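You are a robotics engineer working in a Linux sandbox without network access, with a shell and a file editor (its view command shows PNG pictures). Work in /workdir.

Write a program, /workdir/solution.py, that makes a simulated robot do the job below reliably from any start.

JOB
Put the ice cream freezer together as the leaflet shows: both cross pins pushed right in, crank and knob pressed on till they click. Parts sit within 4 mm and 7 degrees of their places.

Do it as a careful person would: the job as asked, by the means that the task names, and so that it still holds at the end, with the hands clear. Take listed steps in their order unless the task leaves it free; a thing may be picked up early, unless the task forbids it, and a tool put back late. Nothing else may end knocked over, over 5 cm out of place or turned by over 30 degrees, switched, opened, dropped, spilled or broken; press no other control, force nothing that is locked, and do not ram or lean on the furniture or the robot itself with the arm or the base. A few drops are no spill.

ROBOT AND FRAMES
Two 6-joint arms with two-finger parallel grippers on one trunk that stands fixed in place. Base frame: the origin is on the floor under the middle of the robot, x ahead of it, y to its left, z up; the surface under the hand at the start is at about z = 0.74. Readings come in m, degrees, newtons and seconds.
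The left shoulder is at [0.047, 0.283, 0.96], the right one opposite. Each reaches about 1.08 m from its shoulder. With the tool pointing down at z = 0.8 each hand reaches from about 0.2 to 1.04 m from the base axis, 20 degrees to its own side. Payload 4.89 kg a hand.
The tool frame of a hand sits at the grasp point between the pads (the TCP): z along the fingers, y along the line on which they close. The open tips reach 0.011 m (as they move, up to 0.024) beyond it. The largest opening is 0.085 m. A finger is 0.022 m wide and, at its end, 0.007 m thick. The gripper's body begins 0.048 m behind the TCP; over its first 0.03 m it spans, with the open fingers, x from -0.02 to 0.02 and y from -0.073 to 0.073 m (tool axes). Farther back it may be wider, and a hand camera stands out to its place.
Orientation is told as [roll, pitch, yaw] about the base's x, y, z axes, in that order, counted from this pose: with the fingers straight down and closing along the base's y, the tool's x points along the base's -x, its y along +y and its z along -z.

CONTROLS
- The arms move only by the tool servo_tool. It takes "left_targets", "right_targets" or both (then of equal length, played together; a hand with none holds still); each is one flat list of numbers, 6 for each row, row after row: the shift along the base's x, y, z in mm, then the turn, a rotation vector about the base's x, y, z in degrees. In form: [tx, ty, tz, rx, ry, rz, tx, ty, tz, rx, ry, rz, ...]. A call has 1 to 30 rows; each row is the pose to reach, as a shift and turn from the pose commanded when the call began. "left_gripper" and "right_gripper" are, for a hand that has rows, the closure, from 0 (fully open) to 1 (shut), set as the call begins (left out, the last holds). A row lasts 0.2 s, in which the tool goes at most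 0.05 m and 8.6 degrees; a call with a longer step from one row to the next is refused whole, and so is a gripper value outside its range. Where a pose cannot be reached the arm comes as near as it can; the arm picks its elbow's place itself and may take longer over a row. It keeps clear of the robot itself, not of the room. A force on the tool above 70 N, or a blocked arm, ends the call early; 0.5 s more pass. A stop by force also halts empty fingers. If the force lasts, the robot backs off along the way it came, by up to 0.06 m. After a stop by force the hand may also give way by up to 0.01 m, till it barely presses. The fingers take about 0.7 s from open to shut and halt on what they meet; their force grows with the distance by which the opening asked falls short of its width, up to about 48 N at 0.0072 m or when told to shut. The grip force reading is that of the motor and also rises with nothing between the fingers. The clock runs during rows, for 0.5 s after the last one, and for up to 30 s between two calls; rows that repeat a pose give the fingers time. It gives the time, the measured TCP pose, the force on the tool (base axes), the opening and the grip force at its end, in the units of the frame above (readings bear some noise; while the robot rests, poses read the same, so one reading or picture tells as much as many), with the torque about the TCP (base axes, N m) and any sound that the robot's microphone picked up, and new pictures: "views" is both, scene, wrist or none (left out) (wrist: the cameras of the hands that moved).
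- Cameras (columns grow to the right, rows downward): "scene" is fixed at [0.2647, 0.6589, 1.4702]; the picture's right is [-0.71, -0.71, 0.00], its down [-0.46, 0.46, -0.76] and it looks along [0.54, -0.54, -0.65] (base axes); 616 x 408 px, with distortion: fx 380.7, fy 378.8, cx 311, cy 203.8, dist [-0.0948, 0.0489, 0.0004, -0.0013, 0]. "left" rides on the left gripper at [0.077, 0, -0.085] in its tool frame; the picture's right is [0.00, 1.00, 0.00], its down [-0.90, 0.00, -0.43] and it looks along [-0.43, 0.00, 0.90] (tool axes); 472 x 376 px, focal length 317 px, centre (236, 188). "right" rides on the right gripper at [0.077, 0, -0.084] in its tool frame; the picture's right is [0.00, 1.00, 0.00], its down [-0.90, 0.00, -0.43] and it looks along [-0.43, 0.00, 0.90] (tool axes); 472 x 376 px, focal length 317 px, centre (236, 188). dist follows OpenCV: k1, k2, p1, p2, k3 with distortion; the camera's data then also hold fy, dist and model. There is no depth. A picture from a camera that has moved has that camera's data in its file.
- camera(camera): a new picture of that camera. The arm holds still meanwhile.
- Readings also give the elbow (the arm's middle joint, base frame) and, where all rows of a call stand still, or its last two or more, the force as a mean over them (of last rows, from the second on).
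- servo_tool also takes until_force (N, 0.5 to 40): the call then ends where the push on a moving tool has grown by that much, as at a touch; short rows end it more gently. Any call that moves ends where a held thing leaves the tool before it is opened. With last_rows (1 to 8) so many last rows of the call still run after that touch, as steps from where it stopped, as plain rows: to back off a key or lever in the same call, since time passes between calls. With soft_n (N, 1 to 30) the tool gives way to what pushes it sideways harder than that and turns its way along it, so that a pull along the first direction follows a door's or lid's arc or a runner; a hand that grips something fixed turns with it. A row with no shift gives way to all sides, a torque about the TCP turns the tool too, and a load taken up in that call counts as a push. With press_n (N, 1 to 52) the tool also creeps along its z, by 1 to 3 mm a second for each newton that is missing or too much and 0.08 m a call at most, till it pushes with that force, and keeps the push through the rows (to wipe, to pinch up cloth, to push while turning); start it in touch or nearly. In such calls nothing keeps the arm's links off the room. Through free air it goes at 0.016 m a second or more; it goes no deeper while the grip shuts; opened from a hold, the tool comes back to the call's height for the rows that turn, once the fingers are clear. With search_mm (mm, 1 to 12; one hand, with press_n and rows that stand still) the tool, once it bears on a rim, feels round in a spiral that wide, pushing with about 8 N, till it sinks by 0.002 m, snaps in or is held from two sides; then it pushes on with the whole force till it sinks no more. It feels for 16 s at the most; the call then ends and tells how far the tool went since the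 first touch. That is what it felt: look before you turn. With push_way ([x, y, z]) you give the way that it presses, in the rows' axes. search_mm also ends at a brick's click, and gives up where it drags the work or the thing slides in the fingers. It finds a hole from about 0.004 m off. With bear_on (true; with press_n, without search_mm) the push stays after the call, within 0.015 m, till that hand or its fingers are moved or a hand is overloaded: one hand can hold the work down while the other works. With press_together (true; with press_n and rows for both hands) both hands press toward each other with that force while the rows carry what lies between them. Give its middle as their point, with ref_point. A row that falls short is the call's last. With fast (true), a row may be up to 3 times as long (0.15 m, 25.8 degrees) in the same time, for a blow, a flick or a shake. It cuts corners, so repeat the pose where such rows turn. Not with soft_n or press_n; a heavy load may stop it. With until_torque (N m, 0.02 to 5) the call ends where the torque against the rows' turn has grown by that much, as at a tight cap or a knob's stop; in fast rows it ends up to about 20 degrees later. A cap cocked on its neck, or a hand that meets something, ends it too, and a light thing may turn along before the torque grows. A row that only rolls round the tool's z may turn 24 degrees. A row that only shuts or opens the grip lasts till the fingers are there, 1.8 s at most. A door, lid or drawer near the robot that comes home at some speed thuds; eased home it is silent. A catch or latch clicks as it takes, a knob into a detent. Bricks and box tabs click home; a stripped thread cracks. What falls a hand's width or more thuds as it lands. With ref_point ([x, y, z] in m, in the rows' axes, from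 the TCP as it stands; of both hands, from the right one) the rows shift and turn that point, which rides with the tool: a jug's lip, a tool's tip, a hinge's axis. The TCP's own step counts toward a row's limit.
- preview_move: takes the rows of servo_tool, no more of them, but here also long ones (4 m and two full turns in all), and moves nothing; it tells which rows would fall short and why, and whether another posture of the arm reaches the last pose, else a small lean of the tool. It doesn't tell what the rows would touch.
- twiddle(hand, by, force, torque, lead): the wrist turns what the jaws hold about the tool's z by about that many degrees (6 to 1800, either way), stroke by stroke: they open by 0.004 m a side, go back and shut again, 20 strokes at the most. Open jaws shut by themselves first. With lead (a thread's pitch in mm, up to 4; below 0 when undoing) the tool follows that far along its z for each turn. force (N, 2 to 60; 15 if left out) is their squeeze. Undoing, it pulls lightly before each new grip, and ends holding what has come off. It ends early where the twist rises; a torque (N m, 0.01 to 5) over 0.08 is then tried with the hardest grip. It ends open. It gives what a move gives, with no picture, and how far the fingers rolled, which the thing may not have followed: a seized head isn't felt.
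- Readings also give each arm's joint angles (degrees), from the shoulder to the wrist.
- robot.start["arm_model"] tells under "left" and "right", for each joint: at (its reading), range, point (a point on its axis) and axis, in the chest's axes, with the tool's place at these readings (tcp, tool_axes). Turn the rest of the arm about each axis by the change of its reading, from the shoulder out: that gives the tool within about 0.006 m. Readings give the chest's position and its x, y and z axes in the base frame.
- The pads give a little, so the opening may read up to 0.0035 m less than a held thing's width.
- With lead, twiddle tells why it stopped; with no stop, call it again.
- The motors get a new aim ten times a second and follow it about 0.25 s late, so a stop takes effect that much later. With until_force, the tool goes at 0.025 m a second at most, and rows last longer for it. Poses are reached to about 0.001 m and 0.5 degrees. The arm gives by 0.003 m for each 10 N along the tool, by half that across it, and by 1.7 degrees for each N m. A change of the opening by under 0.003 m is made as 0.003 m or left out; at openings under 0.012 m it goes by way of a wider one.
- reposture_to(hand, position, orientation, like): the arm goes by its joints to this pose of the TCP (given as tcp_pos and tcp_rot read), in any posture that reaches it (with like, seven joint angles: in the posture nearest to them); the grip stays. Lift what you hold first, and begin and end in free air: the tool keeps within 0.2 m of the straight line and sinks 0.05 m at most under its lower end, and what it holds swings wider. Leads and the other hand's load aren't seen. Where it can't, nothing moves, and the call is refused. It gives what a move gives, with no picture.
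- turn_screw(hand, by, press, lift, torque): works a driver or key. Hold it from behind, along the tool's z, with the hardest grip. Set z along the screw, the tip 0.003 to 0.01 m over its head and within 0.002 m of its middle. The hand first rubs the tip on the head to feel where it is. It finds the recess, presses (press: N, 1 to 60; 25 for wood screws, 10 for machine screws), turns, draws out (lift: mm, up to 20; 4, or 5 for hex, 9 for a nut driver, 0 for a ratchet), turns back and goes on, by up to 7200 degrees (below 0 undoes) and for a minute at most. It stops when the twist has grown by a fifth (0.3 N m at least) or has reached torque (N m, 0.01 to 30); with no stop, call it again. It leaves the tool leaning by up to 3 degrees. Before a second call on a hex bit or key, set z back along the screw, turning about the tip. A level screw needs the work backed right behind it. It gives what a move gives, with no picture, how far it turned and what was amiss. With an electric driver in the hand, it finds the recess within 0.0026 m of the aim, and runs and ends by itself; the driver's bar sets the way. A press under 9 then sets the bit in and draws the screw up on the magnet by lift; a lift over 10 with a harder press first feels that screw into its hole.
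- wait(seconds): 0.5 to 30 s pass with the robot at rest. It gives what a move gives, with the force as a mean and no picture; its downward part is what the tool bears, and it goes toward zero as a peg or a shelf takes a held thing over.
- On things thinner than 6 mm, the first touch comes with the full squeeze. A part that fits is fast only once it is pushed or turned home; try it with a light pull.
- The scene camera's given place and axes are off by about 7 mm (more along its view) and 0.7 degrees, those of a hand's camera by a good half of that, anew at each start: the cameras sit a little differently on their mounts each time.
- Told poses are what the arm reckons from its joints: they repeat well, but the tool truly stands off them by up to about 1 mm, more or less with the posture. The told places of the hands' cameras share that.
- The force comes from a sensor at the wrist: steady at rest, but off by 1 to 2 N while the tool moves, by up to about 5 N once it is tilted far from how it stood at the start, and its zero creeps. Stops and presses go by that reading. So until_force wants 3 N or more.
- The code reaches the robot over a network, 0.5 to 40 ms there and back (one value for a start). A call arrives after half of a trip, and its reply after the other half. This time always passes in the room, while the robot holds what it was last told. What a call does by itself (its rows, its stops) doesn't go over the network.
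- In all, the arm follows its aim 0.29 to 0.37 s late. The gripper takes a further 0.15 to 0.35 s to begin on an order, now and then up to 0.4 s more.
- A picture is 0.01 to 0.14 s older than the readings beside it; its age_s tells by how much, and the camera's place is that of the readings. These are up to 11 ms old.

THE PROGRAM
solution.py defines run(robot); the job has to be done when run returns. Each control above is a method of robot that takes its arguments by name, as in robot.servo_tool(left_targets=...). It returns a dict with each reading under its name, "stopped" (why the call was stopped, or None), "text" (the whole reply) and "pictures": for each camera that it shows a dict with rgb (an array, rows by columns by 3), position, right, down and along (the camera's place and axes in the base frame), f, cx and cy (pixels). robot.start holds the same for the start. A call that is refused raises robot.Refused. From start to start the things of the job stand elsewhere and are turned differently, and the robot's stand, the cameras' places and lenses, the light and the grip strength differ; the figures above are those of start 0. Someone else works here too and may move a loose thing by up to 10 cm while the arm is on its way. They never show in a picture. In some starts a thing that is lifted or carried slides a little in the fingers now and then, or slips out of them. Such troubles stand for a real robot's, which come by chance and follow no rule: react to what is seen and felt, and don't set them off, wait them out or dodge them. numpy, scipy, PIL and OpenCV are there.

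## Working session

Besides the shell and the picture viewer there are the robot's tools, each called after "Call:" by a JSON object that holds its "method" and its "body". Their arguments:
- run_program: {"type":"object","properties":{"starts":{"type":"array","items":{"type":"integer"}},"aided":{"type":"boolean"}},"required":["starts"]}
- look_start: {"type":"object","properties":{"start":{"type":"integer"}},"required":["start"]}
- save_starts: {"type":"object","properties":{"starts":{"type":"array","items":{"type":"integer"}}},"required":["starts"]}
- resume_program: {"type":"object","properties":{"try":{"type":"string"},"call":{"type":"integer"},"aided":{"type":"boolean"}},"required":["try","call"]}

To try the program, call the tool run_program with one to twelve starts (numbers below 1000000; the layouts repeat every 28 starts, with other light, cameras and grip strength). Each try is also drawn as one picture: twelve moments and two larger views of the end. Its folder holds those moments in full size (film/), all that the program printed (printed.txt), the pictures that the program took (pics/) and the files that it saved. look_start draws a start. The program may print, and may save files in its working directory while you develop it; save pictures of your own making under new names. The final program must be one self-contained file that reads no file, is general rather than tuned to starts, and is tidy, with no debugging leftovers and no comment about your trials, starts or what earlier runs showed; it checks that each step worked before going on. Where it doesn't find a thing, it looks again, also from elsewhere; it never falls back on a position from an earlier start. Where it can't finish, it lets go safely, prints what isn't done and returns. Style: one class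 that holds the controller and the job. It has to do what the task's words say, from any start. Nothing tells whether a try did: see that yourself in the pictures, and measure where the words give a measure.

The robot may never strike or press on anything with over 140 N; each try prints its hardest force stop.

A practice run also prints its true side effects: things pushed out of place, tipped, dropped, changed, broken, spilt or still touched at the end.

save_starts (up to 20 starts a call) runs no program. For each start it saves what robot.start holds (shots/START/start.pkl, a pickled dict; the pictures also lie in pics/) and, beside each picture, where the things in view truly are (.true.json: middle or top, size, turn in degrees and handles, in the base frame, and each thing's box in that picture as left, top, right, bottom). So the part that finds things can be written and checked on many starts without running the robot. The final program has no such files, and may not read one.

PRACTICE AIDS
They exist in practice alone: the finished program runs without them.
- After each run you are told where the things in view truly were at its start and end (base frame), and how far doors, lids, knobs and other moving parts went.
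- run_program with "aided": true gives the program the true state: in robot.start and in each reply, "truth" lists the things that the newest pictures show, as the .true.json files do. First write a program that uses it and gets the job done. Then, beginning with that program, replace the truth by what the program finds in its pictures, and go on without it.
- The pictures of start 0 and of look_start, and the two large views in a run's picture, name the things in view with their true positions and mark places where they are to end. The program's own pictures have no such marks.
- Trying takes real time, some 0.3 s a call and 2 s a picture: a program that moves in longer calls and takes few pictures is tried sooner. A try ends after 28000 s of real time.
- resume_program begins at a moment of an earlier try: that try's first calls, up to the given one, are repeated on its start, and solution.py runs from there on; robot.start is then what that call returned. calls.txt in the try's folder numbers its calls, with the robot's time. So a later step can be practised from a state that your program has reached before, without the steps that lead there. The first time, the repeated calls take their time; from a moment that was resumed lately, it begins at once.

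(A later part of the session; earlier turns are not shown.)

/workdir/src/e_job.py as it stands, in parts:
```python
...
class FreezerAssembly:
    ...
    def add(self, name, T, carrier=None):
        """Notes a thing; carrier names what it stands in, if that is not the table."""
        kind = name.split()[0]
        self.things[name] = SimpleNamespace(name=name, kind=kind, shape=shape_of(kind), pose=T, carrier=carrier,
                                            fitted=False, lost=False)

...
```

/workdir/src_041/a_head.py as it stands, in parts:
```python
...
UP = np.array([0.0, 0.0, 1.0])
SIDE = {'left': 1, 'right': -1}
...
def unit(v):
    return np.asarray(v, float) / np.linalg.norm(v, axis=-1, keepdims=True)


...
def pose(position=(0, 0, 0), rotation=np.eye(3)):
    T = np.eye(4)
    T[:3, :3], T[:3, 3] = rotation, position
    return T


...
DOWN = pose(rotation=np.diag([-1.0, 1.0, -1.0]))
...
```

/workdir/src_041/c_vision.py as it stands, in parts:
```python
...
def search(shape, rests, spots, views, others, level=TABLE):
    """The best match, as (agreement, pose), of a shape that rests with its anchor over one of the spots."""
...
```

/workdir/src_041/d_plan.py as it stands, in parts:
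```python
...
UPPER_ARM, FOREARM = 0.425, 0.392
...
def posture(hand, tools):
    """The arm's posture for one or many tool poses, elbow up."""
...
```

```bash
cd /workdir; cat src/c_vision.py | sed -n 95,331p
```

```text
            seen[near] = ~hidden(other.shape, apply(back, eye), apply(back, points[near]))
    return seen


def samples(view, shape, T, others):
    """The model's edge samples, their outline flags and its surface samples that this view shows."""
    if not view.free[pixel(view, project(view, apply(T, thinned(shape.cloud, 60))))].any():
        return np.zeros(0, int), np.zeros(0, bool), np.zeros(0, int)
    edge, outline, skin = in_sight(shape, apply(inverse(T), view.camera[:3, 3]))
    seen = unobstructed(view, apply(T, np.vstack([shape.edge[edge], shape.skin[skin]])), others)
    return edge[seen[:len(edge)]], outline[seen[:len(edge)]], skin[seen[len(edge):]]


def measure_edges(view, points, along, reach):
    """Looks across each model edge for a picture edge, up to reach pixels away.

    Returns the edge's normal and length in the picture and the find's offset and strength.
    """
    spots = project(view, points)
    tangent = project(view, points + along) - spots
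    length = np.linalg.norm(tangent, axis=1) + 1e-9
    tangent /= length[:, None]
    normal = tangent[:, ::-1] * [1, -1]
    steps = np.arange(-reach - 1, reach + 1.1, 0.5)
    profile = 0
    for aside in (-1.2, 0, 1.2):
        grid = ((spots + tangent * aside)[:, None] + normal[:, None] * steps[:, None]).astype(np.float32)
        profile = profile + cv2.remap(view.image, grid, None, cv2.INTER_LINEAR, borderMode=cv2.BORDER_REPLICATE) / 3
    slope = np.linalg.norm(profile[:, 2:] - profile[:, :-2], axis=2)
    before, peak, after, steps = slope[:, :-2], slope[:, 1:-1], slope[:, 2:], steps[2:-2]
    strength = ramp(peak, view.floor, view.floor + 0.3) * (peak > before) * (peak >= after)
    best = np.arange(len(spots)), (strength * peak ** 0.3 * np.exp(-2 * (steps / reach) ** 2)).argmax(1)
    bend = np.minimum(before[best] - 2 * peak[best] + after[best], -1e-6)
    offset = steps[best[1]] + np.clip(0.25 * (before[best] - after[best]) / bend, -0.3, 0.3)
    return normal, length, offset, strength[best]


def edge_equations(view, shape, T, edge, reach):
    """Normal equations for a step of the shape (base axes) and of the camera (own axes)."""
    points = apply(T, shape.edge[edge])
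    normal, length, offset, strength = measure_edges(view, points, shape.along[edge] @ T[:3, :3].T, reach)
    local = apply(inverse(view.camera), points)
    pull = view.focal * np.c_[normal, -(normal * local[:, :2]).sum(1) / local[:, 2]] / local[:, 2:]
    world = pull @ view.camera[:3, :3].T
    jacobian = np.hstack([world / 1000, np.radians(np.cross(points - T[:3, 3], world)),
                          -pull / 1000, -np.radians(np.cross(local, pull))])
    weighted = jacobian.T * strength * np.minimum(length, 6) / 3 / (1 + (offset / (0.3 * reach)) ** 2)
    return weighted @ jacobian, weighted @ offset


def fit(shape, T, views, others, spread=ON_TABLE, frame=None, reaches=(6, 4, 2.5), prior=None):
    """Draws a pose onto the pictures' edges.

    spread is how far (mm, degrees) it may stray from the prior, along and about the axes of frame.
    """
    prior = T if prior is None else prior
    frame = pose(prior[:3, 3]) if frame is None else frame
    lever = np.eye(6)
    lever[:3, 3:] = np.radians(np.cross(np.eye(3), 1000 * (frame[:3, 3] - prior[:3, 3]))).T
    scaled = np.kron(np.eye(2), frame[:3, :3].T) @ lever / np.reshape(spread, (6, 1))
    stiffness = scaled.T @ scaled
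    for reach in reaches:
        edges = [samples(view, shape, T, others)[0] for view in views]
        for _ in range(3):
            matrix, vector = stiffness + 0.2 * np.eye(6), stiffness @ difference(prior, T)
            for view, edge in zip(views, edges):
                if len(edge):
                    m, v = edge_equations(view, shape, T, edge, reach)
                    matrix, vector = matrix + m[:6, :6], vector + v[:6]
            T = stepped(T, np.linalg.solve(matrix, vector))
    return T


def coloured(shape, T, skin):
    """Polished steel mirrors the table, except where it faces up."""
    return skin[(shape.skin_material[skin] != STEEL) | (shape.skin_normal[skin] @ T[2, :3] > 0.7)]


def agreement(shape, T, views, others):
    """How well the pictures bear a pose out (0 to 1), and how many whole views of it they amount to."""
    edges, colours, amount = np.full(2, 1e-6), np.full(2, 1e-6), 0.0
    for view in views:
        edge, outline, skin = samples(view, shape, T, others)
        if len(edge) < 5:
            continue
        share = len(edge) / len(roughly_in_sight(shape, apply(inverse(T), view.camera[:3, 3]))[0])
        _, length, offset, strength = measure_edges(view, apply(T, shape.edge[edge]),
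                                                    shape.along[edge] @ T[:3, :3].T, 3)
        weight = length * np.where(outline, 1, 0.4)
        edges += weight @ (np.minimum(1, 3 * strength) * ramp(abs(offset), 2.2, 0.8)), weight.sum()
        skin = coloured(shape, T, skin)
        if len(skin):
            spots = pixel(view, project(view, apply(T, shape.skin[skin])))
            colours += weight.sum() * np.array([view.colours[(shape.skin_material[skin], *spots)].mean(), 1])
        amount += share
    return edges[0] / edges[1] * (0.5 + 0.5 * min(1, 1.3 * colours[0] / colours[1])) * (amount > 0), amount


def evidence_maps(view):
    """Per pixel, the vote for an edge of each direction and for each material."""
    if view.evidence is None:
        dy, dx = np.gradient(view.image, axis=(0, 1))
        power = (dx ** 2 + dy ** 2).sum(2) + 1e-9
        twist = ((dx + 1j * dy) ** 2).sum(2) / power
        strength = ramp(np.sqrt(power), view.floor, view.floor + 0.25)
        votes = []
        for k in range(ORIENTATIONS):
            aligned = ramp((twist * np.exp(-2j * np.pi * k / ORIENTATIONS)).real, 0.4, 0.9)
            votes.append(blur(cv2.dilate((aligned * strength).astype(np.float32), np.ones((3, 3), np.uint8)), 1.2))
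        votes = np.array(votes) - 0.6 * np.mean(votes, 0) - 0.2
        view.evidence = (100 * np.concatenate([votes, 0.5 * view.colours[:-1] - 0.25])).round().astype(np.int8)
    return view.evidence


def edge_channels(view, points, along):
    tangent = project(view, points + along) - project(view, points)
    return np.round(np.arctan2(tangent[:, 0], -tangent[:, 1]) / np.pi * ORIENTATIONS).astype(int) % ORIENTATIONS


def template(view, shape, T):
    """Points of the shape, from its anchor, with the evidence map and weight of each."""
    edge, _, skin = roughly_in_sight(shape, apply(inverse(T), view.camera[:3, 3]))
    edge, skin = thinned(edge, 70), thinned(coloured(shape, T, skin), 25)
    direction = edge_channels(view, apply(T, shape.edge[edge]), shape.along[edge] @ T[:3, :3].T)
    points = (np.vstack([shape.edge[edge], shape.skin[skin]]) - shape.anchor) @ T[:3, :3].T
    weights = np.r_[np.full(len(edge), 1 / max(len(edge), 1)), np.full(len(skin), 1 / max(len(skin), 1))]
    return points, np.r_[direction, ORIENTATIONS + shape.skin_material[skin]], weights


def unexplained(view, others):
    """The part of a picture that shows neither the fingers nor these things."""
    taken = np.zeros(view.free.shape, np.uint8)
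    for other in others:
        paint(taken, view, other.shape.faces, other.pose)
    return view.free & (cv2.dilate(taken, np.ones((5, 5), np.uint8)) == 0)


def best_voted(shape, trials, views, masks, count, apart):
    """The likeliest distinct poses; a trial is a rotation with nearby places for the shape's anchor."""
    maps = [evidence_maps(view) * mask for view, mask in zip(views, masks)]
    found = []
    for rotation, places in trials:
        T = pose(-rotation @ shape.anchor, rotation)
        votes = np.zeros(len(places))
        for view, evidence in zip(views, maps):
            if view.free[pixel(view, project(view, places[::7]))].any() or len(views) == 1:
                points, channels, weights = template(view, shape, shifted(T, places.mean(0)))
                votes += evidence[(channels, *pixel(view, project(view, places[:, None] + points)))] @ weights
        found.append((votes.max(), shifted(T, places[votes.argmax()])))
    best = []
    for _, T in sorted(found, key=lambda f: -f[0]):
        if len(best) < count and all(displacement(shape, T, other) > apart for other in best):
            best.append(T)
    return best


def better_match(shape, T, trials, views, others, spread, frame=None):
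    """T, unless the pictures clearly favour one of the trials."""
    score, amount = agreement(shape, T, views, others)
    for guess in best_voted(shape, trials, views, [view.free for view in views], 3, 0.003):
        guess = fit(shape, guess, views, others, spread, frame, (9, 5, 2.5))
        better, seen = agreement(shape, guess, views, others)
        if better > max(score + 0.08, 0.45) and seen > max(0.1, 0.5 * amount):
            T, score = guess, better
    return T


def search(shape, rests, spots, views, others, level=TABLE):
    """The best match, as (agreement, pose), of a shape that rests with its anchor over one of the spots."""
    masks = [unexplained(view, others) for view in views]
    hints = [view.colours[shape.material] if shape.material < GREY else 1 - view.colours[-1] for view in views]
    around = np.ones((31, 31) if shape.material >= GREY else (7, 7), np.uint8)
    if shape.radius > 0.12:
        spots, around = spots[(np.round(spots / 0.005) % 2 == 0).all(1)], np.ones((61, 61), np.uint8)
    hints = [cv2.dilate(blur(np.float32(hint * mask), 1), around) - np.float32(0.4 * mask)
             for hint, mask in zip(hints, masks)]
    trials = []
    for rest in rests:
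        places = np.c_[spots, np.full(len(spots), level + apply(rest, shape.anchor)[2])]
        places = places[sum(hint[pixel(view, project(view, places))] for view, hint in zip(views, hints)) > 0.1]
        period = shape.period if abs(rest[2, 2]) > 0.99 else 360
        rotations = [(turn(z=a) @ rest)[:3, :3] for a in np.arange(0, period or 1, np.clip(0.7 / shape.radius, 6, 15))]
        tiles = places[:, :2] // 0.1 @ [1, 100]
        trials += product(rotations, [places[tiles == tile] for tile in np.unique(tiles)])
    results = [(0.0, 0.0, None)]
    for T in best_voted(shape, trials, views, masks, 8, 0.02):
        places = apply(T, shape.anchor) + grid((-0.004, 0.005), (-0.004, 0.005), 0.002) @ np.eye(2, 3)
        finer = [((turn(z=angle) @ T)[:3, :3], places) for angle in range(-9, 10, 3)]
        T = fit(shape, best_voted(shape, finer, views, masks, 1, 0)[0], views, others)
        score, amount = agreement(shape, T, views, others)
        results.append((score * amount / (amount + 0.15), score, T))
    return max(results, key=lambda r: r[0])[::2]


def rough_mounting(views):
    """The shift of a camera on its mount that best explains where it sees its own fingers."""
    shifts = np.array(list(product(np.arange(-10, 10.1, 0.7), np.arange(-10, 10.1, 0.7), range(-16, 17, 2)))) / 1000
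    votes = np.zeros(len(shifts))
    for view in views:
        pads = pad_edges(view.opening)
        points, along = apply(view.tool, pads.edge[::2]), pads.along[::2] @ view.tool[:3, :3].T
        dark = blur(cv2.dilate(ramp(view.image[..., 0], 15, 11), np.ones((5, 5), np.uint8)), 1.5)
        spots = pixel(view, project(view, points - (shifts @ view.told[:3, :3].T)[:, None]))
        votes += (evidence_maps(view)[(edge_channels(view, points, along), *spots)] * dark[spots]).sum(1)
    return pose(shifts[votes.argmax()])


def calibrate(views, things, mounting, reaches):
    """Refines one camera's mounting from its fingers and from things seen from several sides."""
    poses = [thing.pose for thing in things]
    for reach in reaches:
        for view in views:
            mount(view, mounting)
        edges = [[samples(view, thing.shape, T, [other for other in things if other is not thing])[0]
                  for view in views] for thing, T in zip(things, poses)]
        for _ in range(3):
            stiffness = np.r_[np.full(3, 5.0), np.full(3, 0.4), np.tile(ON_TABLE, len(things))] ** -2
            matrix = np.diag(stiffness)
            vector = stiffness * np.concatenate([difference(np.eye(4), mounting)] + [
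                difference(thing.pose, T) for thing, T in zip(things, poses)])
            for k, view in enumerate(views):
                view.camera = view.told @ mounting
                m, v = edge_equations(view, pad_edges(view.opening), view.tool, slice(None), reach)
                matrix[:6, :6] += m[6:, 6:]
                vector[:6] += v[6:]
                for i, (thing, T) in enumerate(zip(things, poses)):
                    if len(edges[i][k]):
                        m, v = edge_equations(view, thing.shape, T, edges[i][k], reach)
                        rows = np.r_[6 * i + 6:6 * i + 12, :6]
                        matrix[np.ix_(rows, rows)] += m
                        vector[rows] += v
            steps = np.linalg.solve(matrix, vector).reshape(-1, 6)
            mounting = mounting @ stepped(np.eye(4), steps[0])
            poses = [stepped(T, step) for T, step in zip(poses, steps[1:])]
    return mounting
```

```bash
cd /workdir; cat > dev/slips.py <<'EOF'
import glob,re,collections
out=collections.defaultdict(list)
for f in sorted(glob.glob('runs/*/log.txt')):
    L=open(f).read().split('\n')
    for i,l in enumerate(L):
        m=re.search(r"!!!! RuntimeError\('the (.*) slipped out",l)
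        if not m: continue
        name=m.group(1); t=None; seek=None
        for l2 in L[i+1:i+140]:
            if seek is None and f'seek {name} ' in l2: seek=l2.split(name)[1].split()[0]
            m2=re.search(rf'(track|seated) {name} .* t(\d+) z(-?\d+)',l2)
            if m2: t=(m2.group(2),m2.group(3)); break
        out[name.split()[0]].append(f"{f.split('/')[1].replace('_start','/')}:t{t and t[0]},z{t and t[1]},s{seek}")
for k,v in out.items(): print(k,len(v),' '.join(v),'\n')
EOF
python dev/slips.py; grep -h "seek can" runs/*/log.txt | cut -c1-80 | tail -20
```

```text
lid 5 018/2:t0,z740,s0.81 023/2:t0,z740,s0.83 029/54:t0,z740,s0.90 032/61:t0,z740,sNone 034/70:t0,z740,sNone 

tub 4 019/1:t0,z740,s0.70 025/34:t0,z740,s0.80 028/48:t0,z740,s0.82 032/59:t0,z740,sNone 

dasher 7 019/1:t0,z740,s0.83 023/2:t0,z740,s0.76 025/37:t0,z740,sNone 029/50:t99,z701,sNone 029/56:t0,z740,sNone 032/59:t91,z739,s0.82 034/68:t0,z740,sNone 

pin 14 019/1:t180,z740,s0.87 019/1:t135,z737,s0.84 019/3:t135,z737,s0.82 025/37:t135,z737,sNone 028/48:tNone,zNone,s0.87 029/51:t90,z740,sNone 029/53:t90,z740,sNone 029/53:t0,z740,s0.91 029/57:t90,z740,sNone 032/66:t90,z740,sNone 034/76:tNone,zNone,s0.75 043/107:t0,z740,sNone 043/109:t180,z740,s0.81 043/109:t180,z740,sNone 

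frame 3 019/5:t0,z740,s0.89 023/1:t0,z740,sNone 034/74:t0,z740,s0.89 

crank 15 019/7:t0,z740,s0.80 028/42:t0,z740,s0.73 029/51:t87,z738,s0.73 029/53:t87,z738,s0.69 029/54:t0,z740,sNone 029/56:t87,z738,sNone 029/56:t0,z740,sNone 029/56:t0,z740,s0.78 029/57:t87,z738,s0.73 032/62:t0,z740,s0.80 032/66:t87,z-2,s0.00 034/74:t0,z740,s0.78 040/90:t0,z740,s0.77 040/90:t0,z740,sNone 043/104:t172,z729,sNone 

can 4 028/48:t90,z725,sNone 032/62:t90,z724,s0.88 034/74:t90,z727,s0.82 039/85:t90,z726,sNone 

paddle 3 028/48:t90,z740,s0.87 028/48:t90,z740,sNone 034/68:t90,z740,s0.91 

knob 3 032/62:t86,z734,s0.89 040/86:t85,z731,sNone 043/108:t86,z-6,sNone 

61 seek can 0.67 <768 279 739 lean0 yaw179>
35 seek can 0.59 <652 -98 740 lean0 yaw-179>
117 seek can 0.83 <742 253 779 lean90 yaw-80>
70 seek can 0.83 <643 178 740 lean0 yaw180>
71 seek can 0.35 <482 339 779 lean89 yaw-91>
94 seek can 0.43 <1300 -68 779 lean90 yaw1>
117 seek can 0.35 <1303 379 779 lean90 yaw0>
62 seek can 0.88 <793 258 778 lean90 yaw7>
87 seek can 0.68 <786 -579 740 lean0 yaw172>
79 seek can 0.82 <784 252 779 lean90 yaw-42>
34 seek can 0.76 <672 -24 740 lean0 yaw-171>
69 seek can 0.90 <860 185 779 lean90 yaw124>
53 seek can 0.83 <707 228 856 lean0 yaw174>
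```

```bash
cd /workdir; cat dev/m.py; cat src/a_head.py | sed -n 1,97p | grep -n "def \|^[A-Z]" ; sed -n 1,95p src/c_vision.py | grep -n "def \|^[A-Z]"; cat t5.py
```

```text
# m.py run:call[r|b] ... [crop=name:size sc= cols=]
from show import *
o=dict(x.split('=') for x in sys.argv[1:] if '=' in x); ims=[]
for a in [x for x in sys.argv[1:] if '=' not in x]:
    run,c,*cr=a.split(':'); R=records(run); mode='raw' if c.endswith('r') else 'before' if c.endswith('b') else 'after'
    r=R[int(c.rstrip('rb'))]; v=view_of(r); th=things_of(r,'after' if mode=='raw' else mode); crop=None; L=list(th.values())
    if cr or 'crop' in o:
        n,size=cr or o['crop'].split(':'); n=n.replace('_',' '); L.sort(key=lambda t:t.name!=n); crop=(int(size),int(size))
    ims.append(overlay(v,L,float(o.get('sc',1.2)),crop,float(o.get('gamma',0.8)),mode!='raw'))
montage(ims,min(len(ims),int(o.get('cols',3))))
3:Parts are found by matching models of them to the pictures. Every grasp is
18:TABLE = 0.74
19:UP = np.array([0.0, 0.0, 1.0])
20:SIDE = {'left': 1, 'right': -1}
21:MAX_OPENING = 0.0853
26:def unit(v):
30:def sin(angle):
34:def cos(angle):
38:def grid(x, y, step):
42:def pose(position=(0, 0, 0), rotation=np.eye(3)):
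48:def turn(x=0.0, y=0.0, z=0.0):
53:def mm(x=0.0, y=0.0, z=0.0):
57:def inverse(T):
61:def apply(T, points):
65:def shifted(T, shift):
69:def difference(T, origin):
75:def stepped(T, step):
80:def gap(T, other):
85:DOWN = pose(rotation=np.diag([-1.0, 1.0, -1.0]))
88:def told_pose(reading, hand):
93:def tool_pose(position, yaw=0.0, tilt=0.0):
3:ORIENTATIONS = 8
4:ON_TABLE = np.array([30, 30, 0.4, 0.3, 0.3, 30])
7:def blur(image, sigma):
11:def ramp(value, none, full):
15:def colour_maps(rgb):
38:def camera_pose(picture):
43:def make_view(picture, hand, tool, opening):
56:def mount(view, correction):
66:def project(view, points):
71:def paint(mask, view, faces, T):
78:def pixel(view, spots):
85:def unobstructed(view, points, others):cat: t5.py: No such file or directory
```

```bash
cd /workdir; grep -c "fell short" runs/*/log.txt | grep -v ":0"; for k in can dasher paddle lid frame pin crank knob; do echo $k $(grep -h "seated $k" runs/03*/log.txt runs/04*/log.txt | sed -E 's/seated (paddle|pin) [12]/seated \1/' | awk '$5>0.1{print $4"/"$5}' | sort -n | head -14); done; echo; grep -h "pressed" runs/03*/log.txt runs/04*/log.txt | sed -E 's/(paddle|pin) [12]/\1/' | awk '{print $3,$4,$5}' | sort -k1,1 -k2,2n | awk '{a[$1]=a[$1]" "$2($3=="True"?"":"*")} END{for(k in a)print k,a[k]}'
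```

```text
runs/015_start9/log.txt:1
runs/019_start3/log.txt:1
runs/019_start7/log.txt:1
runs/034_start76/log.txt:1
runs/043_start106/log.txt:8
can 0.77/0.89 0.77/0.99 0.77/1.00 0.79/0.99 0.80/1.00 0.81/0.90 0.83/0.75 0.84/0.99 0.85/0.99 0.85/1.00 0.86/0.99 0.87/0.96 0.87/0.99 0.87/1.00
dasher 0.73/0.74 0.77/0.53 0.77/0.59 0.77/0.66 0.77/0.67 0.77/0.76 0.78/0.66 0.80/0.53 0.80/0.66 0.80/0.73 0.81/0.37 0.81/0.53 0.81/0.58 0.81/0.63
paddle 0.40/0.30 0.52/1.00 0.60/0.96 0.63/0.89 0.63/1.00 0.64/0.65 0.68/0.50 0.69/1.00 0.70/0.45 0.72/1.00 0.72/1.00 0.73/0.94 0.74/0.50 0.74/1.00
lid 0.68/0.87 0.72/0.83 0.75/0.85 0.77/0.82 0.79/0.79 0.80/0.83 0.81/0.78 0.81/0.80 0.83/0.82 0.87/0.76 0.87/0.81 0.87/0.83 0.88/0.77 0.88/0.77
frame 0.54/0.88 0.55/0.86 0.56/0.84 0.56/0.89 0.57/0.85 0.57/0.86 0.57/0.88 0.57/0.89 0.57/0.90 0.58/0.86 0.58/0.86 0.58/0.86 0.58/0.87 0.58/0.87
pin 0.63/1.36 0.68/1.25 0.73/1.36 0.77/1.28 0.77/1.35 0.78/0.65 0.79/0.65 0.80/0.43 0.80/0.57 0.80/1.35 0.81/1.33 0.83/0.61 0.84/0.66 0.85/0.73
crank 0.57/0.96 0.60/1.00 0.60/1.00 0.61/0.89 0.61/1.00 0.62/0.94 0.62/1.00 0.64/1.00 0.64/1.00 0.65/1.00 0.65/1.00 0.65/1.00 0.66/0.94 0.66/0.94
knob 0.32/1.00 0.46/2.00 0.81/1.00 0.85/1.00 0.86/1.00 0.86/1.00 0.88/1.00 0.88/1.00 0.89/0.96 0.91/1.00 0.92/1.00 0.92/1.00 0.92/1.00 0.93/0.99

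pin  -1.27* -0.87* -0.65* -0.49* -0.46* -0.44* -0.39* -0.28* -0.23* -0.23* -0.15* 0.05* 0.09* 0.15* 0.35*
knob  -1.97 -1.89 -1.74 -1.55 -1.37 -1.32 -1.26 -1.24 -1.21 -1.20 -1.17 -1.17 -1.10 -1.09 -1.09 -1.02 -0.98 -0.98 -0.91 -0.87 -0.83 -0.82 -0.82 -0.71 -0.69 -0.68 -0.66 -0.55 -0.42 -0.39 -0.35 -0.27 -0.25 -0.08 0.34 0.39 0.41 0.44 0.53
crank  -1.76 -1.68 -1.50 -1.47 -1.46 -1.46 -1.36 -1.33 -1.31 -1.30 -1.29 -1.22 -1.21 -1.18 -1.14 -1.14 -1.14 -1.13 -1.10 -1.08 -1.06 -1.05 -1.04 -1.03 -1.03 -1.02 -1.00 -0.97 -0.94 -0.92 -0.90 -0.89 -0.88 -0.77 -0.76 -0.76 -0.75 -0.73 -0.64 -0.40
paddle  35.82* 36.03* 36.13* 36.23* 36.28* 36.33* 36.35* 36.93* 36.96*
```

```bash
cd /workdir; for s in 105 107 109; do echo == $s; grep -E "SKEW|align crank|turning|pressed|seated pin|track crank.*z92" runs/043_start$s/log.txt | cut -c1-150; done; grep -B4 -A4 "pressed pin" runs/043_start10[4579]/log.txt | grep -E "u3" | cut -c1-170
```

```text
== 105
207 seated pin 1 0.96 0.65 1.51 | err [0.3 0.6 -0.0] y-91 t2 z897
210 pressed pin 1 -0.23 False
212 seated pin 1 0.00 0.00 -0.00 | err [0.6 1.0 -0.0] y-91 t3 z896
216 seated pin 1 0.81 1.33 0.51 | err [0.2 -0.3 -0.5] y-91 t3 z896
250 seated pin 2 0.96 0.65 0.70 | err [0.1 0.4 0.1] y-92 t2 z897
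253 pressed pin 2 0.35 False
255 seated pin 2 0.00 0.00 0.35 | err [0.2 -0.5 0.2] y-90 t4 z896
259 seated pin 2 0.77 1.28 0.31 | err [0.8 0.3 -0.5] y-90 t4 z896
259 SKEW -8 knob
322 pressed crank -1.14 True
324 track crank 0.76 0.71 [0.1 -0.5 0.1 -0.0 -0.0 0.2] | err [1.0 -0.2 0.4] y-98 t0 z923
324 align crank -0.18
337 track crank 0.85 0.94 [-0.1 0.2 0.2 0.0 -0.0 0.1] | err [0.6 0.1 0.2] y-98 t0 z923
339 track crank 0.82 0.88 [-0.1 -0.1 0.1 -0.0 -0.0 0.2] | err [0.6 -0.0 0.4] y-98 t0 z923
343 track crank 0.88 0.69 [-0.0 -0.4 -0.1 -0.0 0.0 -0.0] | err [0.7 -0.3 0.3] y-98 t0 z923
349 pressed knob 0.34 True
351 track crank 0.76 0.64 [0.3 -0.1 0.1 0.0 -0.0 0.2] | err [0.9 -0.1 0.4] y-98 t0 z923
351 align crank -7.71
353 track crank 0.82 0.69 [-0.1 0.1 0.0 0.0 -0.0 1.3] | err [1.5 -0.2 0.4] y-98 t0 z923
356 track crank 0.77 0.58 [0.4 0.4 0.1 0.0 -0.0 -0.3] | err [1.8 0.2 0.5] y-98 t0 z923
356 track crank 0.78 1.27 [-0.1 -0.1 0.1 0.0 -0.0 0.1] | err [1.7 0.1 0.6] y-98 t0 z923
359 turning crank -6.69
363 track crank 0.85 0.58 [-0.0 -0.7 0.1 0.0 -0.0 -0.1] | err [0.9 -0.2 1.1] y-91 t0 z923
363 align crank -0.14
366 seated pin 1 0.90 0.73 1.39 | err [-1.4 -1.0 -0.2] y-88 t15 z894
366 seated pin 2 0.93 0.73 2.03 | err [-1.0 0.2 0.1] y-90 t4 z896
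== 107
221 seated pin 1 1.00 0.65 0.87 | err [-0.5 0.1 -0.6] y-89 t2 z896
224 pressed pin 1 -0.23 False
226 seated pin 1 0.00 0.00 -0.00 | err [-0.4 1.0 -0.1] y-90 t3 z896
230 seated pin 1 0.68 1.25 0.37 | err [0.5 -0.9 -1.4] y-90 t3 z896
268 seated pin 2 0.96 0.65 0.80 | err [-0.0 0.7 -0.3] y-91 t2 z897
271 pressed pin 2 -0.15 False
273 seated pin 2 0.00 0.00 0.00 | err [0.0 -0.8 0.1] y-90 t2 z897
277 seated pin 2 0.63 1.36 0.28 | err [0.7 -0.4 -0.7] y-90 t2 z897
277 SKEW 5 crank
339 pressed crank -1.08 True
341 track crank 0.92 0.78 [0.9 1.2 0.1 -0.0 -0.0 -0.3] | err [-0.4 -0.1 -0.9] y-85 t0 z923
341 align crank 4.84
343 track crank 0.68 1.00 [0.1 -1.1 -0.0 0.0 -0.0 0.3] | err [-0.1 -1.2 -0.9] y-85 t0 z923
346 track crank 0.69 1.00 [-0.3 -0.2 0.0 0.0 0.0 -0.0] | err [-0.4 -1.3 -0.9] y-85 t0 z923
346 track crank 0.69 1.95 [0.1 0.0 -0.0 0.0 0.0 -0.0] | err [-0.3 -1.3 -1.0] y-85 t0 z923
349 turning crank 5.09
353 track crank 0.64 1.00 [-0.0 0.0 -0.0 0.0 -0.0 0.0] | err [0.2 -0.5 -1.0] y-90 t0 z923
353 align crank 0.33
368 track crank 0.86 1.00 [-0.4 0.0 0.1 0.0 -0.0 -0.4] | err [0.4 0.2 -0.9] y-90 t0 z923
370 track crank 0.89 0.91 [0.1 -0.0 0.1 0.0 -0.0 -0.0] | err [0.5 0.1 -0.9] y-90 t0 z923
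376 track crank 0.95 0.76 [0.2 -0.6 -0.1 0.0 -0.0 0.4] | err [0.4 -0.1 -1.0] y-90 t0 z923
384 pressed knob -0.66 True
386 track crank 0.86 0.70 [-0.3 1.1 0.1 0.0 -0.0 0.4] | err [-0.6 -0.3 -0.7] y-90 t0 z923
386 align crank 0.65
389 seated pin 1 0.90 0.73 1.61 | err [-1.4 -1.0 -0.2] y-88 t11 z895
389 seated pin 2 0.88 0.72 0.45 | err [0.1 0.3 -0.3] y-89 t15 z894
== 109
302 seated pin 1 0.97 0.66 0.70 | err [-0.3 -0.4 -0.2] y90 t178 z897
305 pressed pin 1 -0.46 False
307 seated pin 1 0.00 0.00 -0.00 | err [-0.1 1.4 0.2] y90 t176 z896
311 seated pin 1 0.88 1.19 0.37 | err [-0.6 -0.4 -0.6] y90 t176 z896
339 seated pin 2 0.97 0.40 -0.11 | err [-1.2 -0.3 -0.0] y-91 t2 z897
343 pressed pin 2 -1.27 False
345 seated pin 2 0.00 0.00 0.00 | err [0.2 -1.0 0.3] y-90 t2 z897
349 seated pin 2 0.80 1.35 0.48 | err [-0.9 -0.4 -0.2] y-90 t2 z897
349 SKEW 5 knob
396 pressed crank -0.40 True
398 track crank 0.91 0.78 [1.5 0.2 0.1 -0.0 -0.0 -0.3] | err [-0.9 -0.4 -0.3] y-86 t0 z923
398 align crank -0.55
427 track crank 0.83 0.99 [-1.2 -0.3 0.1 0.0 -0.0 0.2] | err [-1.1 -0.6 -0.1] y-86 t0 z923
429 track crank 0.84 0.85 [-0.1 -0.0 0.1 0.0 -0.0 0.0] | err [-1.3 -0.2 -0.2] y-86 t0 z923
435 track crank 0.86 0.69 [0.5 -0.5 0.2 0.0 -0.0 0.3] | err [-1.6 0.4 -0.2] y-85 t0 z922
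441 pressed knob 0.53 True
443 track crank 0.87 0.69 [-0.2 0.2 0.1 0.0 -0.0 0.4] | err [-1.7 -0.6 0.2] y-85 t0 z923
443 align crank 5.29
445 track crank 0.79 0.59 [-0.5 -0.4 0.0 0.0 -0.0 1.0] | err [-1.7 -0.9 0.2] y-85 t0 z923
448 track crank 0.79 0.58 [0.0 0.4 0.1 0.0 -0.0 0.3] | err [-1.5 -0.4 0.3] y-85 t0 z923
448 track crank 0.79 1.18 [-0.0 -0.1 0.1 0.0 -0.0 -0.0] | err [-1.5 -0.6 0.3] y-85 t0 z923
451 turning crank 6.53
455 track crank 0.77 0.58 [0.5 -0.2 0.0 0.0 -0.0 0.4] | err [-0.5 -0.3 0.4] y-91 t0 z923
455 align crank 0.35
458 seated pin 1 0.93 0.73 1.13 | err [-3.4 -2.1 -0.3] y91 t172 z896
458 seated pin 2 0.89 0.73 2.31 | err [-2.8 0.4 -0.2] y-90 t2 z897
runs/043_start104/log.txt-   [241] r3 u3 p 707.8 99.6 930.3 r -0 0 -0 F 0 -0 0 w0.0 TOUCH 
runs/043_start104/log.txt-   [275] r3 u3 p 706.6 -77.5 929.5 r 0 -0 0 F -0 0 -0 w0.0 TOUCH 
runs/043_start105/log.txt-   [210] l3 u3 p 680.2 150.4 929.7 r 0 0 -0 F 1 -0 -0 w0.0 TOUCH 
runs/043_start105/log.txt-   [253] l3 u3 p 678.6 -25.1 930.0 r -0 0 0 F -0 -0 -1 w0.0 TOUCH 
runs/043_start107/log.txt-   [224] r3 u3 p 669.6 68.9 929.6 r 0 0 0 F 0 -1 -0 w0.0 TOUCH 
runs/043_start107/log.txt-   [271] r3 u3 p 669.0 -105.4 930.0 r 0 0 -0 F 0 -0 -0 w0.0 TOUCH 
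runs/043_start109/log.txt-   [305] r3 u3 p 678.9 87.7 930.5 r 0 0 -0 F 0 -0 0 w0.0 TOUCH 
runs/043_start109/log.txt-   [343] r3 u3 p 677.0 -88.1 930.2 r 0 0 -0 F 0 -1 -0 w0.0 TOUCH 
```

```bash
cd /workdir; grep -h "out of reach" runs/*/log.txt | cut -c1-250 | sed 's/approached as far as the arm can//' | awk '{$1="";print}' | tail -40; grep -l "pressed paddle" runs/*/log.txt | tr '\n' ' '; cat dev/t5.py; head -30 dev/show.py
```

```text
 t246 l servo3 p[789.2 -14. 966.4] r[-0.8, 17.3, -93.5] F[-0.1, -0.7, -0.3] w6.0 {'left hand out of reach, ': 'row 2 (row 2: joint 3 at its end (1 is at the shoulder); short by 0.009 m and 2.0 degrees)', "le
 r7 p 835.7 -8.2 989.3 r -0 0 -90 F -1 0 1 w0.0 {'right hand out of reach, ': 'row 5 (row 5: joint 3 at its end (1 is at the shoulder); short by 0.007 m and 0.0 degrees)'}
 r7 p 818.6 30.7 985.1 r 0 -0 -90 F 0 -0 -0 w0.0 {'right hand out of reach, ': 'row 5 (row 5: joint 3 at its end (1 is at the shoulder); short by 0.01 m and 0.0 degrees)'}
 r8 u3 s1 p 720.6 100.5 922.6 r -0 16 -1 F -1 1 1 w16.4 TOUCH {'right hand out of reach, ': 'row 6 (row 6: joint 3 at its end (1 is at the shoulder); short by 0.003 m and 0.0 degrees)'}
 r3 u3 s1 p 722.2 100.5 922.8 r 0 16 -0 F -2 2 -0 w16.4 {'right hand out of reach, ': 'row 1 (row 1: joint 3 at its end (1 is at the shoulder); short by 0.002 m and 0.0 degrees)'}
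 l8 p 667.5 320.9 854.8 r -28 54 -135 F 1 2 -1 w78.0 {'left hand out of reach, ': "row 7 (row 7: the arm would meet the robot's body; short by 0.003 m and 2.0 degrees)"}
 l8 p 678.4 343.2 851.2 r -29 52 -135 F 1 2 -1 w77.5 {'left hand out of reach, ': "row 7 (row 7: the arm would meet the robot's body; short by 0.004 m and 4.0 degrees)"}
 l9 g0.00 p 672.6 173.5 1086.7 r 0 -57 51 F 0 1 -0 w85.1 {'left hand out of reach, ': "row 9 (row 9: the arm would meet the robot's body; short by 0.013 m and 3.0 degrees)"}
 l4 p 672.3 178.3 1087.0 r -0 58 -123 F 1 1 -0 w85.1 {'left hand out of reach, ': "row 4 (row 4: the arm would meet the robot's body; short by 0.008 m and 6.0 degrees)"}
 l9 g0.00 p 672.5 172.6 1086.3 r 0 -57 51 F 0 1 -1 w85.1 {'left hand out of reach, ': "row 9 (row 9: the arm would meet the robot's body; short by 0.013 m and 3.0 degrees)"}
 l4 p 672.2 178.0 1087.3 r 0 58 -122 F 1 1 -0 w85.1 {'left hand out of reach, ': "row 4 (row 4: the arm would meet the robot's body; short by 0.008 m and 6.0 degrees)"}
 l4 p 672.2 178.1 1086.6 r 0 58 -123 F 0 1 0 w85.1 {'left hand out of reach, ': "row 4 (row 4: the arm would meet the robot's body; short by 0.008 m and 6.0 degrees)"}
 l4 p 672.2 177.8 1086.8 r -0 58 -123 F 1 2 -0 w85.1 {'left hand out of reach, ': "row 4 (row 4: the arm would meet the robot's body; short by 0.008 m and 6.0 degrees)"}
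runs/028_start48/log.txt runs/034_start75/log.txt from off import *
import re
def layout(st):
    TR={}
    for c in ['scene','right','left']:
        for t in json.load(open(f'../shots/{st}/pics/000_{c}.true.json'))['things']: TR[t['name'].split()[-1],tuple(t['centre'])]=t
    j=Off()
    rng=np.random.default_rng(st); n={}
    for (k,_),t in TR.items():
        if k in('holder','leaflet'): continue
        P=truepose(k,t); T=P[0]
        if T is None: R=turn(z=rng.uniform(0,360))@shape_of(k).rests[0]; T=shifted(R,np.r_[(t['centre']-apply(R,[0,0,0.0225]))[:2],0.74])
        n[k]=n.get(k,0)+1; j.add(k+(f' {n[k]}' if k in('pin','paddle') else ''),T,'holder' if k=='paddle' else None)
    a,b=j.things['paddle 1'].pose,j.things['paddle 2'].pose; j.add('holder',pose((*(a+b)[:2,3]/2,0.74),a[:3,:3]))
    c=np.vstack([apply(t.pose,t.shape.corners) for t in j.things.values()]); ty=j.things['tub'].pose[1,3]
    lf=[t for (k,_),t in TR.items() if k=='leaflet']; cy=j.things['frame'].pose[1,3]
    j.add('leaflet',pose((max(0.97,c[c[:,1]<-0.15,0].max()+0.02),min(-0.23,ty-0.33),0.74))@turn(z=-90))
    sp=grid((0.59,1.2),(-0.62,0.68),0.005); j.table=SimpleNamespace(spots=sp,inset=np.minimum(sp[:,0]-0.59,np.minimum(sp[:,1]+0.62,0.68-sp[:,1])))
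    return j
VERB=os.environ.get('V')
if __name__=='__main__':
  for st in map(int,sys.argv[1:]):
    j=layout(st); t0=time.time(); j.run(); print(st,f'{time.time()-t0:.0f}s rows {j.rows}',' '.join(j.log if VERB or os.environ.get('A') else [x for x in j.log if not re.search(r'\[[lr]0 [0-4]\.',x)]),flush=True)
# show.py RUN call [call...] [after|before|raw] [crop=NAME:size] [sc=2] [cols=2] : overlays
from lib import *
def records(run):
    run=glob.glob(f'/workdir/runs/{run}')[0]; R=load(run+'/records.pkl')
    pics=[f for f in sorted(glob.glob(run+'/pics/*.png'),key=lambda f:int(os.path.basename(f).split('_')[0])) if 'scene' not in f]
    pics=pics[len(pics)-len(R):]
    for r,f in zip(R,pics): r['file']=f
    return {r['call']:r for r in R}
def view_of(r):
    T=r['told']; v=make_view(dict(rgb=np.array(Image.open(r['file']).convert('RGB')),position=T[:3,3],right=T[:3,0],down=T[:3,1],along=T[:3,2],f=r['focal'],cx=r['centre'][0]+.5,cy=r['centre'][1]+.5),r['hand'],r['tool'],r['opening'])
    mount(v,r['mounting']); return v
def things_of(r,when='after'):
    out={}
    for n,(T,f,l,*_) in r[when].items():
        if not l: out[n]=thing(n.split()[0],T); out[n].name=n; out[n].fitted=f
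    return out
if __name__=='__main__':
    R=records(sys.argv[1]); o=dict(x.split('=') for x in sys.argv[2:] if '=' in x); ims=[]
    for c in [x for x in sys.argv[2:] if '=' not in x]:
        mode='raw' if c.endswith('r') else 'before' if c.endswith('b') else 'after'
        r=R[int(c.rstrip('rb'))]; v=view_of(r); th=things_of(r,'after' if mode=='raw' else mode); crop=None; L=list(th.values())
        if 'crop' in o:
            n,size=o['crop'].replace('_',' ').split(':'); L.sort(key=lambda t:t.name!=n); crop=(int(size),int(size))
        ims.append(overlay(v,L,float(o.get('sc',1.4)),crop,float(o.get('gamma',0.8)),mode!='raw'))
    montage(ims,min(len(ims),int(o.get('cols',2))))
```

```bash
cd /workdir/dev; cat > swing.py <<'EOF'
from lib import *
import re
rows=[]
for f in sorted(glob.glob('/workdir/runs/0[2-4]*/log.txt')):
    for l in open(f):
        m=re.match(r'\s+\[\d+\] ([lr])\d+ .*?p (\S+) (\S+) (\S+) r (\S+) (\S+) (\S+) F',l)
        if not m: continue
        hand={'l':'left','r':'right'}[m.group(1)]; v=np.array(m.groups()[1:],float)
        T=pose(v[:3]/1000,Rotation.from_euler('xyz',v[3:],degrees=True).as_matrix()@DOWN[:3,:3])
        a=posture(hand,T); normal=np.cross(UP,a.outward); s=T[:3,2]@normal*SIDE[hand]
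        link=unit(a.wrist-a.joint)
        along=unit(a.forearm_end-a.base); run=(a.span**2+UPPER_ARM**2-FOREARM**2)/(2*a.span)
        elbow=a.base+run*along+np.sqrt(max(0,UPPER_ARM**2-run**2))*unit(UP-along[2]*along)
        fore=unit(a.forearm_end-elbow)
        rows.append((s,np.degrees(np.arccos(link@fore)),np.degrees(np.arccos(T[:3,2]@fore)),a.roll,a.span,'body' in l,f[14:26],v))
rows.sort(key=lambda r:-r[0])
seen=set()
for r in rows[:400]:
    k=(round(r[0],2),round(r[1]/5),r[5])
    if k in seen or r[0]<0.55: continue
    seen.add(k); print(f'{r[0]:.2f} link {r[1]:.0f} tool {r[2]:.0f} roll {r[3]:.0f} span {r[4]:.2f}',r[5],r[6])
print(min(r[0] for r in rows))
print([(round(r[0],2),round(r[1]),round(r[3])) for r in rows if r[5]])
EOF
python swing.py | head -70
```

```text
0.85 link 42 tool 70 roll -101 span 0.53 True 043_start106
0.85 link 28 tool 75 roll -98 span 0.59 True 043_start106
0.84 link 30 tool 74 roll -100 span 0.59 True 043_start106
0.84 link 24 tool 78 roll -100 span 0.61 False 043_start106
0.84 link 43 tool 68 roll -104 span 0.53 True 043_start106
0.82 link 41 tool 68 roll 70 span 0.57 True 043_start106
0.82 link 79 tool 55 roll 67 span 0.47 False 031_start50/
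0.80 link 89 tool 53 roll 59 span 0.48 False 031_start50/
0.76 link 13 tool 99 roll -65 span 0.70 False 043_start106
0.75 link 58 tool 56 roll 75 span 0.47 False 032_start59/
0.75 link 46 tool 62 roll 75 span 0.49 False 032_start59/
0.75 link 49 tool 60 roll 88 span 0.57 False 028_start49/
0.75 link 55 tool 57 roll 82 span 0.56 False 028_start49/
0.75 link 12 tool 98 roll -66 span 0.70 False 043_start106
0.75 link 13 tool 98 roll -66 span 0.70 False 043_start106
0.74 link 46 tool 61 roll 89 span 0.58 False 039_start77/
0.74 link 53 tool 58 roll 84 span 0.57 False 039_start77/
0.73 link 11 tool 98 roll -42 span 0.73 False 029_start53/
0.73 link 85 tool 47 roll 60 span 0.47 False 031_start50/
0.73 link 67 tool 51 roll 60 span 0.48 False 031_start50/
0.73 link 16 tool 101 roll -43 span 0.73 False 029_start53/
0.71 link 35 tool 67 roll 68 span 0.54 False 032_start59/
0.71 link 43 tool 61 roll 68 span 0.53 False 032_start59/
0.71 link 23 tool 106 roll -39 span 0.77 False 029_start53/
0.71 link 55 tool 54 roll 87 span 0.55 False 033_start59/
0.71 link 52 tool 56 roll 87 span 0.55 False 033_start59/
0.70 link 63 tool 51 roll 68 span 0.47 False 032_start59/
0.70 link 57 tool 53 roll 83 span 0.52 False 039_start82/
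0.70 link 45 tool 60 roll 83 span 0.53 False 039_start82/
0.70 link 77 tool 46 roll 68 span 0.46 False 032_start59/
0.70 link 36 tool 65 roll 83 span 0.55 False 039_start82/
0.70 link 42 tool 61 roll 68 span 0.53 False 032_start59/
0.70 link 79 tool 45 roll 67 span 0.45 False 032_start59/
0.69 link 34 tool 66 roll 92 span 0.57 False 040_start87/
0.69 link 46 tool 59 roll 92 span 0.56 False 040_start87/
0.69 link 55 tool 54 roll 86 span 0.55 False 040_start87/
0.69 link 52 tool 55 roll 86 span 0.55 False 040_start87/
0.68 link 30 tool 68 roll 74 span 0.54 False 032_start59/
0.68 link 9 tool 84 roll 74 span 0.61 False 032_start59/
0.68 link 21 tool 74 roll 73 span 0.56 False 032_start59/
0.67 link 19 tool 76 roll 73 span 0.57 False 032_start59/
0.66 link 22 tool 73 roll -61 span 0.61 False 025_start34/
0.65 link 7 tool 95 roll -58 span 0.68 False 025_start34/
0.65 link 2 tool 89 roll -58 span 0.66 False 025_start34/
0.64 link 13 tool 80 roll -58 span 0.64 False 025_start34/
0.64 link 42 tool 59 roll 72 span 0.50 False 033_start59/
0.64 link 66 tool 45 roll 65 span 0.46 False 032_start59/
0.64 link 54 tool 51 roll 71 span 0.47 False 033_start59/
0.63 link 66 tool 45 roll 64 span 0.46 False 032_start59/
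0.63 link 57 tool 50 roll 64 span 0.48 False 032_start59/
0.63 link 58 tool 49 roll 63 span 0.48 False 032_start59/
0.63 link 76 tool 41 roll 68 span 0.46 False 033_start59/
0.62 link 52 tool 52 roll 72 span 0.48 False 033_start59/
0.62 link 66 tool 44 roll 72 span 0.46 False 033_start59/
0.62 link 41 tool 59 roll 72 span 0.50 False 033_start59/
0.62 link 53 tool 52 roll 72 span 0.48 False 033_start59/
0.62 link 45 tool 56 roll 72 span 0.49 False 032_start59/
0.61 link 72 tool 41 roll 63 span 0.45 False 032_start59/
0.61 link 75 tool 40 roll 67 span 0.46 False 033_start59/
0.61 link 64 tool 44 roll 63 span 0.46 False 032_start59/
0.60 link 95 tool 37 roll 41 span 0.50 False 029_start57/
0.57 link 96 tool 35 roll 38 span 0.52 False 029_start57/
0.57 link 99 tool 36 roll 38 span 0.53 False 029_start57/
0.57 link 55 tool 48 roll 79 span 0.52 False 029_start54/
0.57 link 43 tool 56 roll 79 span 0.53 False 029_start54/
0.57 link 34 tool 62 roll 79 span 0.55 False 029_start54/
0.57 link 40 tool 58 roll -79 span 0.57 False 023_start4/l
0.56 link 20 tool 74 roll -76 span 0.60 False 023_start4/l
0.56 link 10 tool 82 roll -76 span 0.63 False 023_start4/l
0.56 link 31 tool 64 roll -75 span 0.58 False 023_start4/l
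```

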